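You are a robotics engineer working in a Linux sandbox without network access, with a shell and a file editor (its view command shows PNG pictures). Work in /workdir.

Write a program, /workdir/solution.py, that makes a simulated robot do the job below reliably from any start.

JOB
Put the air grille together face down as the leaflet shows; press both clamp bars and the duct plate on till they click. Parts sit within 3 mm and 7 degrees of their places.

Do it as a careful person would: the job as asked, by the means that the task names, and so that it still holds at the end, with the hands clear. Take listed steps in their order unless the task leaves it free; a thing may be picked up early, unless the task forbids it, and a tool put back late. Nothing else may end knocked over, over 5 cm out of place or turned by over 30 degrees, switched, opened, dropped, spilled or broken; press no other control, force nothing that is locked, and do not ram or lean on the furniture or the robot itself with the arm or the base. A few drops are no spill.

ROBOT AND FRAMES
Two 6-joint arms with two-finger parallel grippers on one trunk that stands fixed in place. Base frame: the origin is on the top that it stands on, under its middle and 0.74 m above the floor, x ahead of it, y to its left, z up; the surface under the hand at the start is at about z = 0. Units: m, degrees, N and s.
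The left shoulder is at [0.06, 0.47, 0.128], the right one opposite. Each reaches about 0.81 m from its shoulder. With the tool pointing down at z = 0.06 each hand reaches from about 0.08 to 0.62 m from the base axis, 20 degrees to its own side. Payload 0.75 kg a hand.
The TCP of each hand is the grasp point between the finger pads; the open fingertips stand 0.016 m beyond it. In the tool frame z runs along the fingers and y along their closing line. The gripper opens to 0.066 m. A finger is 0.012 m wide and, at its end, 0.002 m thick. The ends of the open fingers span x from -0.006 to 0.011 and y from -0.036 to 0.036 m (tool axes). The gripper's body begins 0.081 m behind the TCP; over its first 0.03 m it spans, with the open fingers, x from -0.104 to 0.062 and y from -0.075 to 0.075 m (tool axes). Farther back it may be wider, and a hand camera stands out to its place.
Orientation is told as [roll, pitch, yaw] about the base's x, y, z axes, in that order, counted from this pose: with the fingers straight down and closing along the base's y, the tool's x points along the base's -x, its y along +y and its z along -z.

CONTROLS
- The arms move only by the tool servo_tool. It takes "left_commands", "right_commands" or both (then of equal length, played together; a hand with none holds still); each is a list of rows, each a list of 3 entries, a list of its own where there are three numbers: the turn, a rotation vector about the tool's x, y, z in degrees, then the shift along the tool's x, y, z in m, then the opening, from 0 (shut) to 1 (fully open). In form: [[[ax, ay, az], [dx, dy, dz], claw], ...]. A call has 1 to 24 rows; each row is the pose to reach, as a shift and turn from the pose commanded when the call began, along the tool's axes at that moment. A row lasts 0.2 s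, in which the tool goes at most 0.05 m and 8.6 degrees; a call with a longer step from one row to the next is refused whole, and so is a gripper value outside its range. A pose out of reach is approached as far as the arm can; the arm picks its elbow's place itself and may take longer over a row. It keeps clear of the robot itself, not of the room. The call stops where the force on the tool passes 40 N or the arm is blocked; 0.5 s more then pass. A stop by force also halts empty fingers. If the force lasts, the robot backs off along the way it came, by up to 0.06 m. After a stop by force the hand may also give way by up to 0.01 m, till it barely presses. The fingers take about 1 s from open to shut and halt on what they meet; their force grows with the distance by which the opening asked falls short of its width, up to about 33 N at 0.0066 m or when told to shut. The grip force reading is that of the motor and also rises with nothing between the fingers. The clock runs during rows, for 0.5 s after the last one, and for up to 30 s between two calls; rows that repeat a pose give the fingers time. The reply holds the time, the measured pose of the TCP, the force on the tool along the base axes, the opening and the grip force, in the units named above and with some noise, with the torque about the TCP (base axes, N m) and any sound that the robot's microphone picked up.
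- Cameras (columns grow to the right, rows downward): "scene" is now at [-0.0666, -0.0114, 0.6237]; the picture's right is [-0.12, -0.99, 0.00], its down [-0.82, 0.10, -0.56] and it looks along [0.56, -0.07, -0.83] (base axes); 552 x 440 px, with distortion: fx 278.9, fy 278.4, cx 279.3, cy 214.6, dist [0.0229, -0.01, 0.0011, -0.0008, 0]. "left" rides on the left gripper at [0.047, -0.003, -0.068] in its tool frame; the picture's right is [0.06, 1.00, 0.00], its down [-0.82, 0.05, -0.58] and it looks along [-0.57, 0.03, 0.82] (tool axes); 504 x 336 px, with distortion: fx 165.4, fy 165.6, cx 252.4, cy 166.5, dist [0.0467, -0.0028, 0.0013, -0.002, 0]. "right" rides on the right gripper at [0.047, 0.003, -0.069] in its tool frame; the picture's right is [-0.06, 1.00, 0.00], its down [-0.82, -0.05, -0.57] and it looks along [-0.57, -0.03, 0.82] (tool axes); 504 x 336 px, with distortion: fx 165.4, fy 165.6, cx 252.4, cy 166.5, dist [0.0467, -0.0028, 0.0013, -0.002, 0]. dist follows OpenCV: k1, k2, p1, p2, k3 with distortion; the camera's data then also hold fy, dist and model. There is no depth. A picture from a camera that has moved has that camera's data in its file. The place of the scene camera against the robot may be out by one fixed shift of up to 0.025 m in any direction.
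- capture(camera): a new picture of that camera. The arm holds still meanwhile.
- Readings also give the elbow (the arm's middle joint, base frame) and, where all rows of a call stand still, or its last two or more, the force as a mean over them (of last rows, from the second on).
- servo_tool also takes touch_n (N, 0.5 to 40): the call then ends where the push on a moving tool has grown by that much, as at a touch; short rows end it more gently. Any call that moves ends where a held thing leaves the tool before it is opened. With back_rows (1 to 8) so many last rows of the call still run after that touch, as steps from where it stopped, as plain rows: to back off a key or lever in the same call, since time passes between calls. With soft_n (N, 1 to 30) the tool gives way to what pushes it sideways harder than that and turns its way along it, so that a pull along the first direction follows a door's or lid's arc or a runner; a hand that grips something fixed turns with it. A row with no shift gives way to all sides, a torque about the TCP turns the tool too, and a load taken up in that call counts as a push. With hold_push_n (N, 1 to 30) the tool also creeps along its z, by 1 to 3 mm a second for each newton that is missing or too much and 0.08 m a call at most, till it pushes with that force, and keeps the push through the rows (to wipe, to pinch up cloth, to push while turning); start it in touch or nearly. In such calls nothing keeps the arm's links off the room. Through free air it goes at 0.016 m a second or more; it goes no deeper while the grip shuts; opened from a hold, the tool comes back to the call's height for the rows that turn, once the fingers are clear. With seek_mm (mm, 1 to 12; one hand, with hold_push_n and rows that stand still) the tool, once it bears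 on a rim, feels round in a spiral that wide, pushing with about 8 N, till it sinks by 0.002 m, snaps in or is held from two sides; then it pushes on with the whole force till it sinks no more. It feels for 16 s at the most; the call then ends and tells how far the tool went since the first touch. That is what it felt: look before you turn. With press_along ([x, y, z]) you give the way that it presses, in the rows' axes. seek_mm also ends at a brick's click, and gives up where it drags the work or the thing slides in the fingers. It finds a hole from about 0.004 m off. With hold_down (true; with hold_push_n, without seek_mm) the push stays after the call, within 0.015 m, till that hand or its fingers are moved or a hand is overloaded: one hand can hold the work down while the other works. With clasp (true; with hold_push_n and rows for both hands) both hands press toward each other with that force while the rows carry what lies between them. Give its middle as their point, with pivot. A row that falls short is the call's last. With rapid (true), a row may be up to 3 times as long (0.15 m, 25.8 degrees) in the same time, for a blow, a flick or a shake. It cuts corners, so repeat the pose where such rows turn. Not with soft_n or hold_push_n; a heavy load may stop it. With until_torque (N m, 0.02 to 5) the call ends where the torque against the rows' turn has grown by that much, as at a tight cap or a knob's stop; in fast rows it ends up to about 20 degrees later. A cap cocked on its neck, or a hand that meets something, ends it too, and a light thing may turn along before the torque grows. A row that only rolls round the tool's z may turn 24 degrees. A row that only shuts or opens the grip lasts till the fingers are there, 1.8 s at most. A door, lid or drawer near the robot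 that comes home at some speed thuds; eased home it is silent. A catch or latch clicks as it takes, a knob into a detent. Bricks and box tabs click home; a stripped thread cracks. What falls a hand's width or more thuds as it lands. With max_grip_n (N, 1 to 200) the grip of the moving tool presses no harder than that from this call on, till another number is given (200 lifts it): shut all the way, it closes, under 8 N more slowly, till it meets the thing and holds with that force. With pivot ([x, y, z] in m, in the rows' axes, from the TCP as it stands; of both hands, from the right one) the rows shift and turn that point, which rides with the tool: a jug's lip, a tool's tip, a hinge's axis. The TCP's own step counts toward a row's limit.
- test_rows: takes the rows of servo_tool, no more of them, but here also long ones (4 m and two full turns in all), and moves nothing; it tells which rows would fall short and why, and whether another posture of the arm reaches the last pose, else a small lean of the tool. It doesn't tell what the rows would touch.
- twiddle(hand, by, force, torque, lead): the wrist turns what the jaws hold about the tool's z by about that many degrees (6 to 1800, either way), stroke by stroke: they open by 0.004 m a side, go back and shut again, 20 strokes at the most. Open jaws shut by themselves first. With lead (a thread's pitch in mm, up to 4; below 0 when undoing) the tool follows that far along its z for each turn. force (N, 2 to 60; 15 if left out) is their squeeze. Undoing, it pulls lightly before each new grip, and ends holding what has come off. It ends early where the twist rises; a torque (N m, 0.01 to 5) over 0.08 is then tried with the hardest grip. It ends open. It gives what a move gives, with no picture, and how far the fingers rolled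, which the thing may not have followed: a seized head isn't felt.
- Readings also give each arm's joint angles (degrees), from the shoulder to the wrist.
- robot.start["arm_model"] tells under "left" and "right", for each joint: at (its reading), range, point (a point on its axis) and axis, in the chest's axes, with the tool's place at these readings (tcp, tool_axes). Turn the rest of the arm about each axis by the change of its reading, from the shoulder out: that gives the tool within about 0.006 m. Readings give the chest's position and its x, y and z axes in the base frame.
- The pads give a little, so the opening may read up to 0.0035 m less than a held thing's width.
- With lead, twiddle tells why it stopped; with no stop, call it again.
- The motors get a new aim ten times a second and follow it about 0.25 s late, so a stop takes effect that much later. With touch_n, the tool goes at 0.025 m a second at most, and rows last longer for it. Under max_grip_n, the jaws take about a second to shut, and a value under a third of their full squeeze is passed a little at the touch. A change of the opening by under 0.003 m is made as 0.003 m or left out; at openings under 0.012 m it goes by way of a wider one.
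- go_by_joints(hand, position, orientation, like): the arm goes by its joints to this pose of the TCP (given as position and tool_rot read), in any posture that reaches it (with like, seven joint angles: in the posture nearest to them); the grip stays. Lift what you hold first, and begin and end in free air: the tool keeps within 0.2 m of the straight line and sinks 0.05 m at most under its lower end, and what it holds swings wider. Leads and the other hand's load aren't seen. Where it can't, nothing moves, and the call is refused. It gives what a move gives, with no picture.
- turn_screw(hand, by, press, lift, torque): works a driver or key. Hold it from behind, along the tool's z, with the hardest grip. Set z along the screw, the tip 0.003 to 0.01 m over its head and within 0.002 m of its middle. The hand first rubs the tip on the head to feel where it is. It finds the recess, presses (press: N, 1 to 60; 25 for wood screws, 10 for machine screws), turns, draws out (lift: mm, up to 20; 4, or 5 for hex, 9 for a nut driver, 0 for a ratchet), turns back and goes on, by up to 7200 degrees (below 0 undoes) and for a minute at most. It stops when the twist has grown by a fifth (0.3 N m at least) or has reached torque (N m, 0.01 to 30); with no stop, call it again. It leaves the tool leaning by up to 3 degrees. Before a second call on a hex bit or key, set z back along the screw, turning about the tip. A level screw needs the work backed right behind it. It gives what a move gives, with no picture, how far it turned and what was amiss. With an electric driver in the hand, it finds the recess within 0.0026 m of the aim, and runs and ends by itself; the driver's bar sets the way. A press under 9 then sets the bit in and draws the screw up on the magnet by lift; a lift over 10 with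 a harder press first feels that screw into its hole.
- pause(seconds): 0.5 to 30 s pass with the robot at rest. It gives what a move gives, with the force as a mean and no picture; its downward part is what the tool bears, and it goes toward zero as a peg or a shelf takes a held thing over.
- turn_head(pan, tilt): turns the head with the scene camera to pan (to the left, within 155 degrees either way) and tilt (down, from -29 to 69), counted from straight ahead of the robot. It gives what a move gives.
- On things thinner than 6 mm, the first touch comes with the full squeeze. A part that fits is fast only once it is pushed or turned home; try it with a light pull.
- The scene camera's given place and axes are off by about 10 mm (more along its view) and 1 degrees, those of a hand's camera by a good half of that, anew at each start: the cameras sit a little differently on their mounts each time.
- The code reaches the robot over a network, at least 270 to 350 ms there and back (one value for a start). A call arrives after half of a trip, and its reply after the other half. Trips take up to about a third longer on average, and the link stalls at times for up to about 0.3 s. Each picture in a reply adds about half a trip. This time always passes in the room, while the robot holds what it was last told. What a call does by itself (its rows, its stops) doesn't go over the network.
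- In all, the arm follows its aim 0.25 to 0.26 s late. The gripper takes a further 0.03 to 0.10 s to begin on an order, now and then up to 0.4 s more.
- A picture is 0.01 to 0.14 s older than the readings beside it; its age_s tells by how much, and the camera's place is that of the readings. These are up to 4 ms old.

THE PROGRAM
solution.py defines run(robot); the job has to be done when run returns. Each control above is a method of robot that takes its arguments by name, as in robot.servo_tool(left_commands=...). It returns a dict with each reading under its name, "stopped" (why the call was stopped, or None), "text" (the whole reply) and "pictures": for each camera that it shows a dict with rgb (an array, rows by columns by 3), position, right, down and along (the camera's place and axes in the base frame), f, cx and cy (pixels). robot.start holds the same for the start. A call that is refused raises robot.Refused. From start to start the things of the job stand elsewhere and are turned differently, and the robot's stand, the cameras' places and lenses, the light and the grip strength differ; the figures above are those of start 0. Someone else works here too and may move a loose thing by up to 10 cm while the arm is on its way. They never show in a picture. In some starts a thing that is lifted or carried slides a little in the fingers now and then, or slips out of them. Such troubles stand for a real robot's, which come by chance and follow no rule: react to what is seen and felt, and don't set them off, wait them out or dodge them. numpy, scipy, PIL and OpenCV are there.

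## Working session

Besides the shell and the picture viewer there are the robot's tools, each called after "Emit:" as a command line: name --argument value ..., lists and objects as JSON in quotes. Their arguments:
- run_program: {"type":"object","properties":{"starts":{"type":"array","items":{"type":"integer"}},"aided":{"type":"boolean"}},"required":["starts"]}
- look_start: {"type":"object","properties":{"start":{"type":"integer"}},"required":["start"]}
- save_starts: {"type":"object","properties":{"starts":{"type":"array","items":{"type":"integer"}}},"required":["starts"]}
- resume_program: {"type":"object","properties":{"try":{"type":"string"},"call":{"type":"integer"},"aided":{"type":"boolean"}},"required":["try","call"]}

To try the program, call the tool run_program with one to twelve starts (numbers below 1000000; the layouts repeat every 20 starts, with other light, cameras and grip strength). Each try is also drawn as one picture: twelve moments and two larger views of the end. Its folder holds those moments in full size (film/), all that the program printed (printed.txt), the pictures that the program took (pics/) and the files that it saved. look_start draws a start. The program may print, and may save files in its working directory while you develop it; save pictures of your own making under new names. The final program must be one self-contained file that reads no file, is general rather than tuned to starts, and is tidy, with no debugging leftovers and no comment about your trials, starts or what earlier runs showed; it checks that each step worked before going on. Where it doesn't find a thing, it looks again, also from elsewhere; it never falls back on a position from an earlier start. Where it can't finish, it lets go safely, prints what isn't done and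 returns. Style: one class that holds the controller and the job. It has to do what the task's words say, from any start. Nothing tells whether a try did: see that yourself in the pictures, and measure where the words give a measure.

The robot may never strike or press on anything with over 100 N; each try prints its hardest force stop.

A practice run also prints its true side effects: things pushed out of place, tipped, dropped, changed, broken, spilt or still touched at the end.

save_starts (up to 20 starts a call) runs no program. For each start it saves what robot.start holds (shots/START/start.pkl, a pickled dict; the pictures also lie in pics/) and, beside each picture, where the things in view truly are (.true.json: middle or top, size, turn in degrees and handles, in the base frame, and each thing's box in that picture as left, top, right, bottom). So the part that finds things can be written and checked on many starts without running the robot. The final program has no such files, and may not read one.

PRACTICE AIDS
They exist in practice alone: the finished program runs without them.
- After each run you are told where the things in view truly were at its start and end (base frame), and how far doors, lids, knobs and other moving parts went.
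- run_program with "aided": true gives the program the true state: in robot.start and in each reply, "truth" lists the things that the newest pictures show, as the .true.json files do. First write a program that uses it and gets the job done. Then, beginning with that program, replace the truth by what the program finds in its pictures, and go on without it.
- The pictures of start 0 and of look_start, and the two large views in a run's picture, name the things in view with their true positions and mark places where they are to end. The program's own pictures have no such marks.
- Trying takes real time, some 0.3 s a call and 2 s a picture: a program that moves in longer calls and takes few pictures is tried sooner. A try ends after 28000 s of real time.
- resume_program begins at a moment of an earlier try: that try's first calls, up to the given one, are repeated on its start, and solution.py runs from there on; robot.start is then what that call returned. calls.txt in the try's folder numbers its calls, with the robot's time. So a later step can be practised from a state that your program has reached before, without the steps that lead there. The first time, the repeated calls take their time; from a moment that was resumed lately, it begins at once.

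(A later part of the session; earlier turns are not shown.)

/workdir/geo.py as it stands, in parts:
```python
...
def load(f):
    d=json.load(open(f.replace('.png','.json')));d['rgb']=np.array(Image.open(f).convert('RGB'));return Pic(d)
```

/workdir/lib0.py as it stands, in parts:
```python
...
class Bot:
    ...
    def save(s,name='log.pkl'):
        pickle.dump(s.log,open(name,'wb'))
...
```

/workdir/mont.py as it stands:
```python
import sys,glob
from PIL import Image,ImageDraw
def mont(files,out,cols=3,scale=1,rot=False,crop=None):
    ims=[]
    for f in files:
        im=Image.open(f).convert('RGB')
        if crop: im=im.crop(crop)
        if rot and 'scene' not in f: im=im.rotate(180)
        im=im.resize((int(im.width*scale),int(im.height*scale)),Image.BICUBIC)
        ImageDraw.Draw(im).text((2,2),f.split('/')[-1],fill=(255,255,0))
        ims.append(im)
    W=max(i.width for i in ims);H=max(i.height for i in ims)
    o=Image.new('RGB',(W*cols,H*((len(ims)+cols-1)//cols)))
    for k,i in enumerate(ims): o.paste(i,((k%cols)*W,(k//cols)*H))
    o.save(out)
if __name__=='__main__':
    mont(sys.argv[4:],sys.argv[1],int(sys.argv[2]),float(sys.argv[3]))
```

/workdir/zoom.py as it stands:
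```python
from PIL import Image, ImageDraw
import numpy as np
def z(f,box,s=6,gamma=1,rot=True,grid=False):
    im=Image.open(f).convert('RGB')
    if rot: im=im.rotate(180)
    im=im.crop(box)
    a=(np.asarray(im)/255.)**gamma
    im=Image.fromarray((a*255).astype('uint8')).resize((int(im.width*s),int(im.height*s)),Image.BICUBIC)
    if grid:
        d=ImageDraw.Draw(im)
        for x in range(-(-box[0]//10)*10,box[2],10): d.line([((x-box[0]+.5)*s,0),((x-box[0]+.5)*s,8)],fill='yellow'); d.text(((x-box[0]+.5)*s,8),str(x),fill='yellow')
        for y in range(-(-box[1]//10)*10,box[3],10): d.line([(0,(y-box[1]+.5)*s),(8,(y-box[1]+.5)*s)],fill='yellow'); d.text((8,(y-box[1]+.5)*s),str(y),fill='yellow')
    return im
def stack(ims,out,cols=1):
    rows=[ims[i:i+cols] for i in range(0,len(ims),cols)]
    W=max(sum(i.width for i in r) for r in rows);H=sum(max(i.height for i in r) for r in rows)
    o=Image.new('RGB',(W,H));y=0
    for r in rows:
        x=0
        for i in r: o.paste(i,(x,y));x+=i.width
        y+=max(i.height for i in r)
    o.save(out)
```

View /workdir/v/a.png

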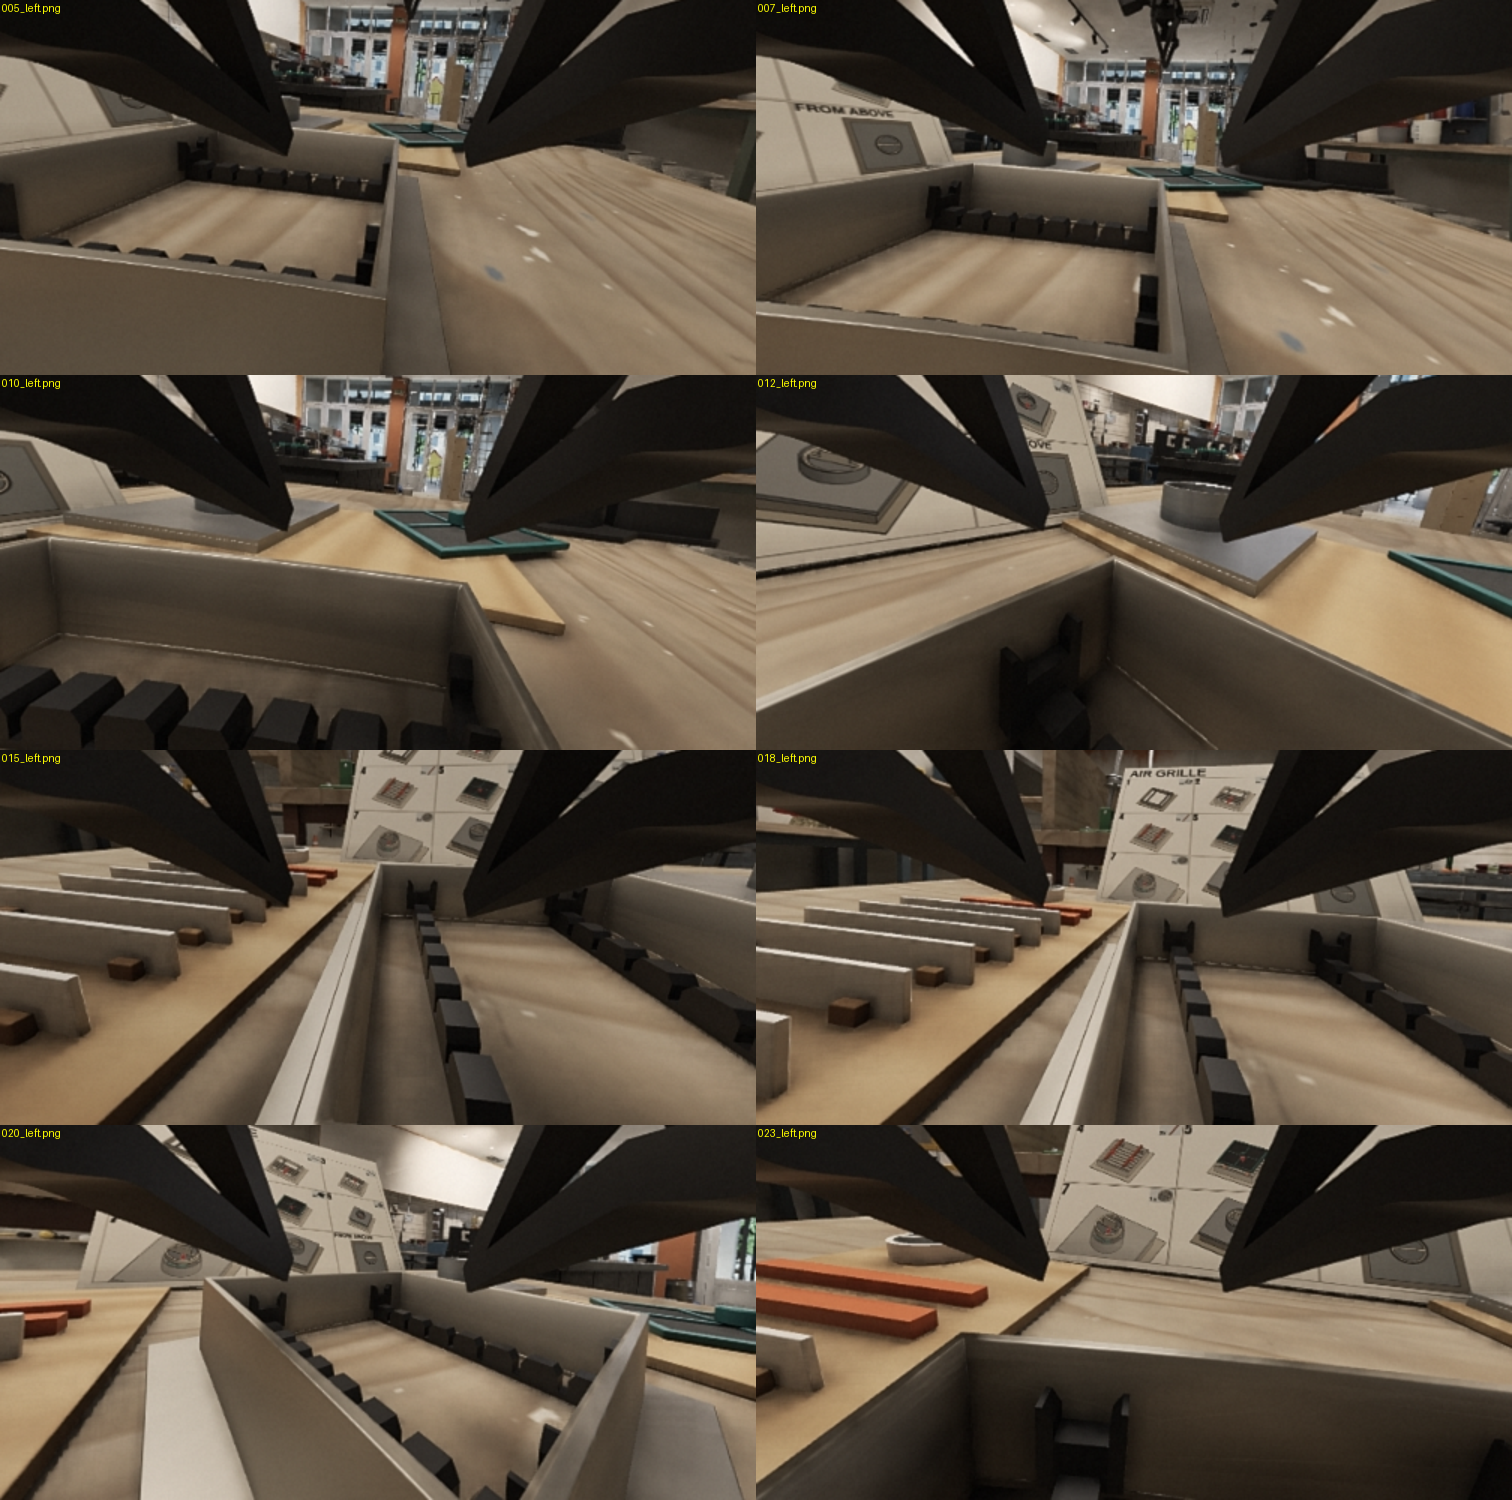

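View /workdir/v/b.png

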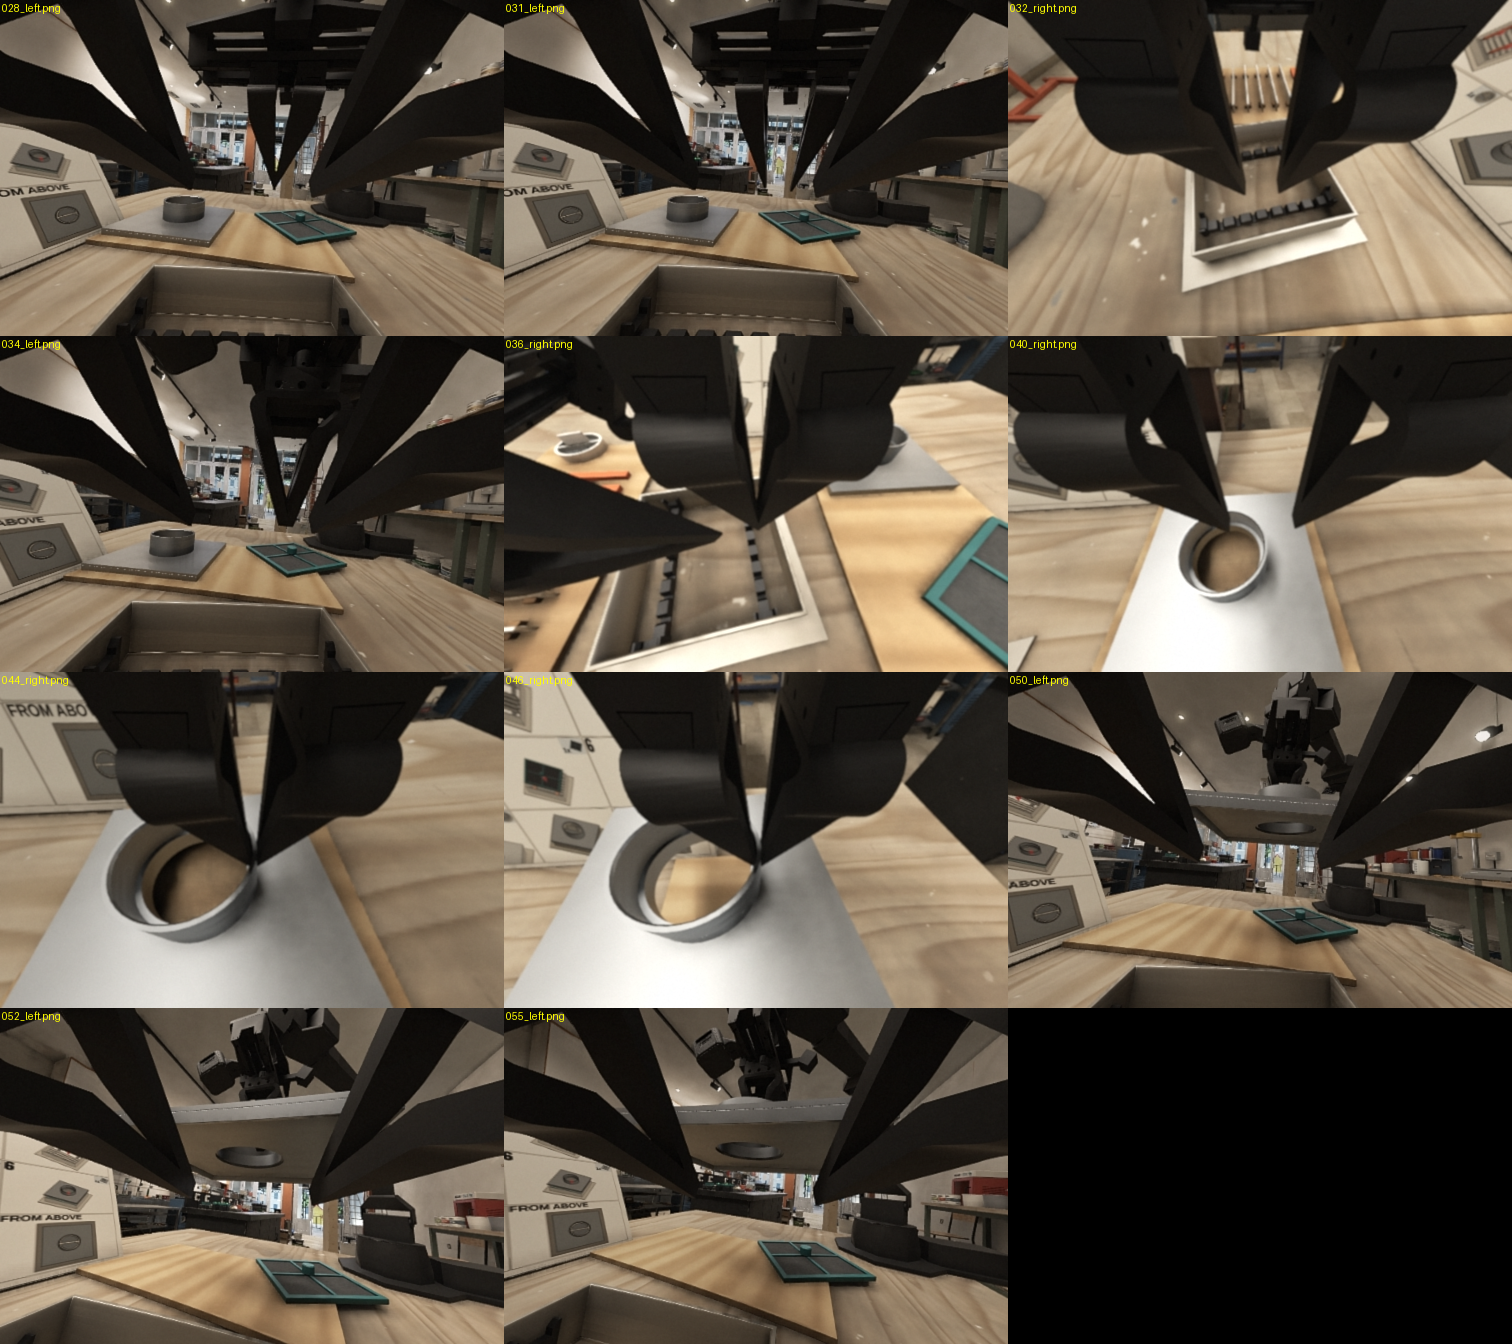

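```bash
cd /workdir; python3 -c "
from zoom import *
P='runs/007_start0/pics/'
stack([z(P+'007_left.png',(220,150,320,250),7,0.7),z(P+'020_left.png',(110,85,210,185),7,0.7),z(P+'015_left.png',(160,200,300,336),5,0.7),z(P+'020_left.png',(300,180,440,336),4.5,0.7)],'v/a.png',2)
stack([z(P+'028_left.png',(230,70,340,200),6,0.5,grid=True),z(P+'034_left.png',(230,40,350,200),5,0.5,grid=True),z(P+'052_left.png',(160,30,350,180),4,0.6),z(P+'050_left.png',(170,20,350,180),4,0.6)],'v/b.png',2)
import pickle
L=pickle.load(open('runs/007_start0/log.pkl','rb'))
for t,r,c in L:
    for l in r['text'].split('\n'):
        if ':' not in l or 'reach' in l or 'stop' in l: 
            if l!='taken': print(r.get('time'),l)
"
```

```text
66.5 left hand out of reach, approached as far as the arm can: row 2 (row 2: the arm can't take that pose from this posture; short by 0.014 m and 4.0 degrees)
```

View /workdir/v/a.png

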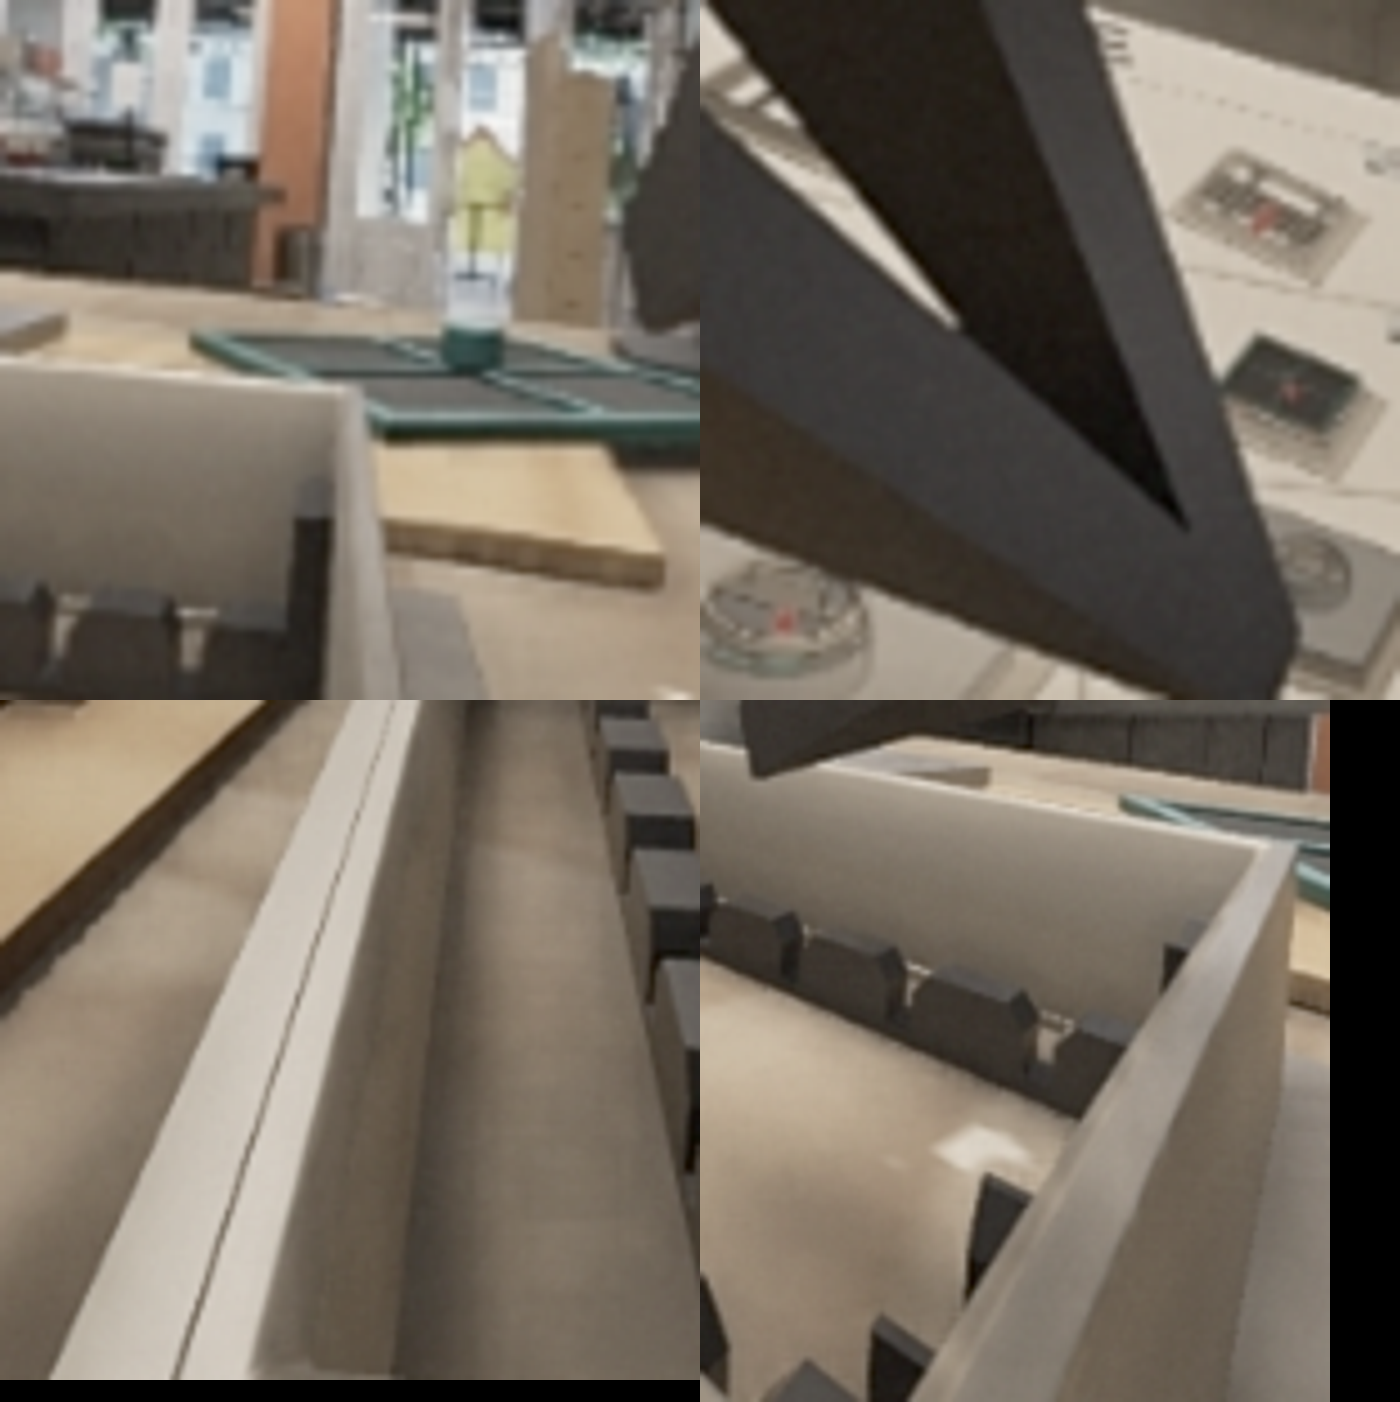

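View /workdir/v/b.png

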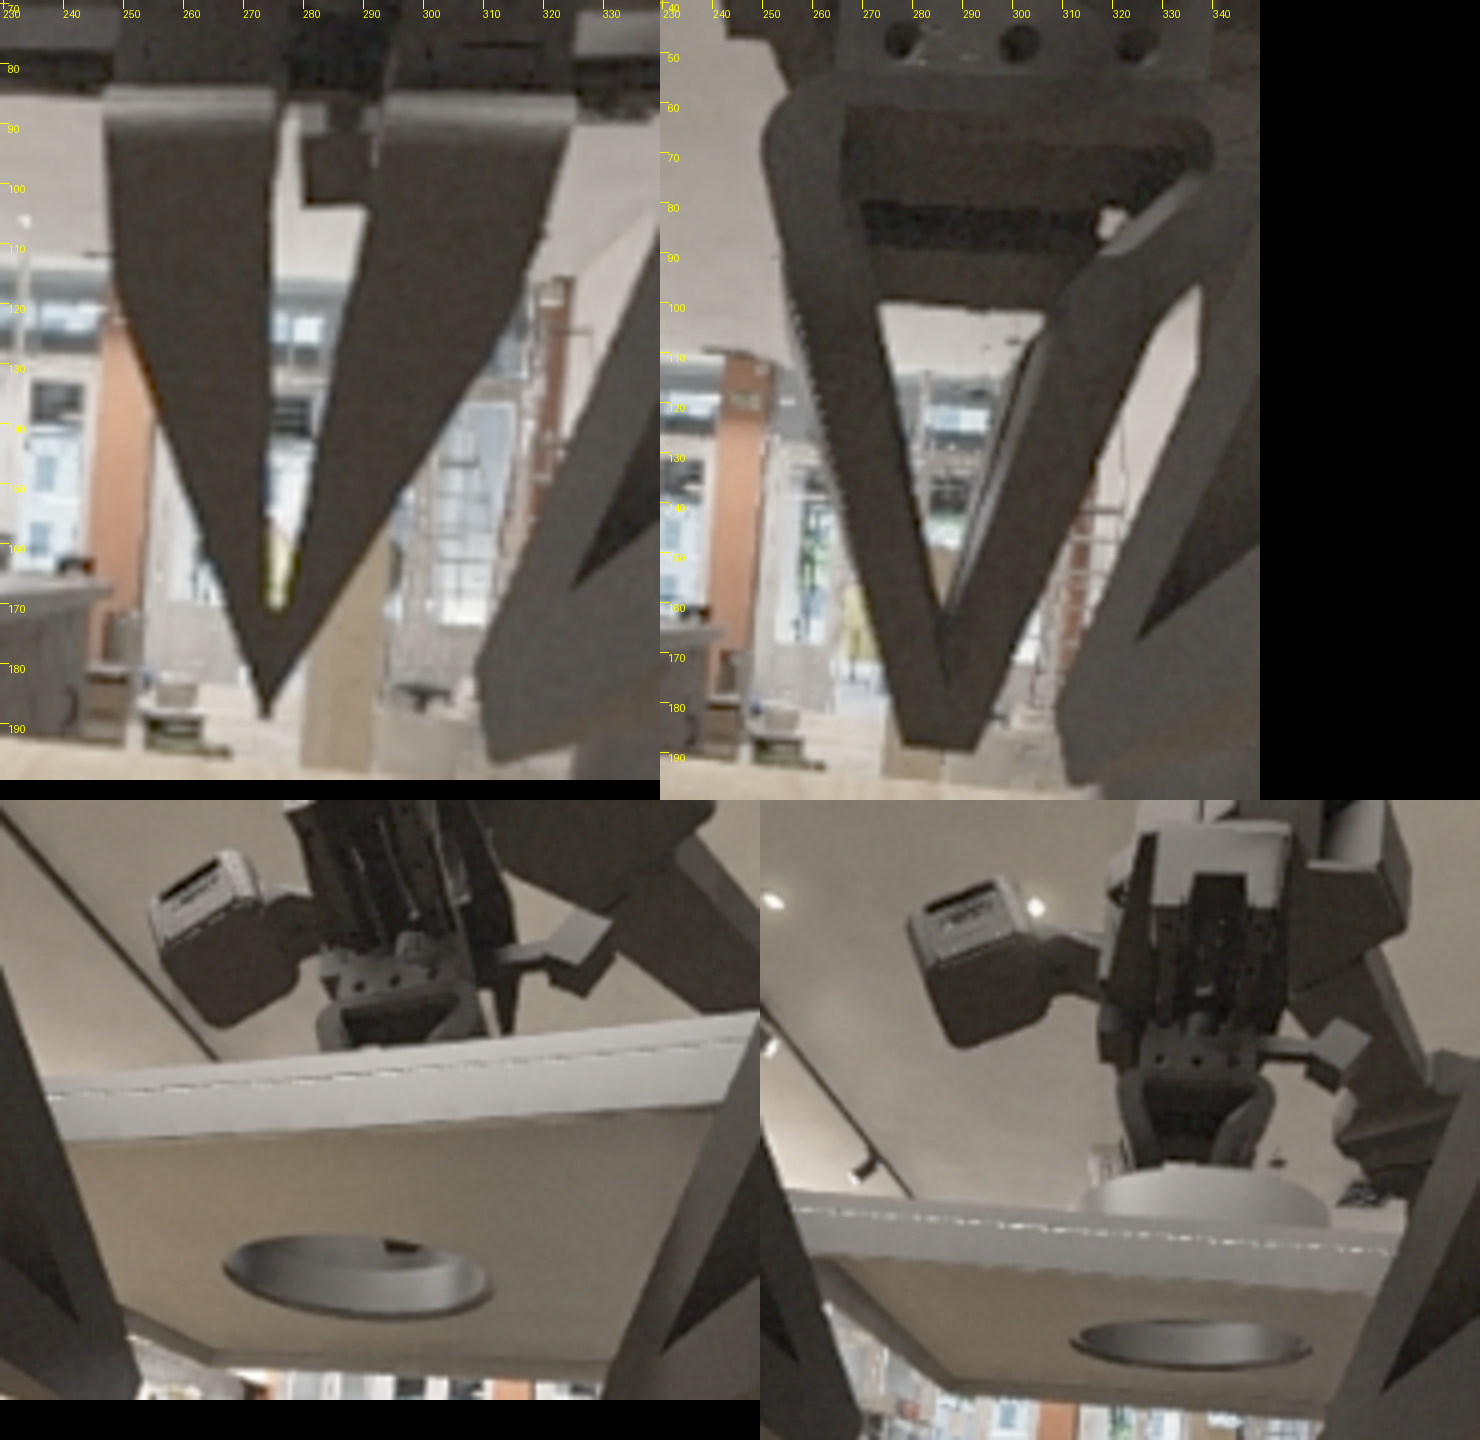

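```bash
cd /workdir
python3 - <<'EOF'
import numpy as np,cv2
from PIL import Image
def feats(f):
    a=np.array(Image.open(f).convert('RGB')).astype('f4')
    if 'scene' not in f: a=a[::-1,::-1]
    else: a=a[80:416,24:528]
    l=np.log(cv2.GaussianBlur(a,(0,0),0.7)+20)
    L=l.mean(2);A=l[...,0]-l[...,1];B=l[...,1]-l[...,2]
    g=lambda x,m,s:np.repeat(np.clip((x-m)*s+128,0,255)[...,None],3,2)
    return np.hstack([a,g(A,np.median(A),700),g(B,np.median(B),700)]).astype('u1')
Image.fromarray(np.vstack([feats(f) for f in ['shots/4/pics/000_scene.png','shots/9/pics/000_right.png','runs/005_start0/pics/015_left.png','runs/007_start0/pics/036_right.png']])).save('v/a.png')
EOF
python3 -c "
from mont import *
mont([f'shots/{s}/pics/000_{c}.png' for s in range(1,11) for c in('left','right')],'v/b.png',4,0.8,True)"
```

```text
(no output)
```

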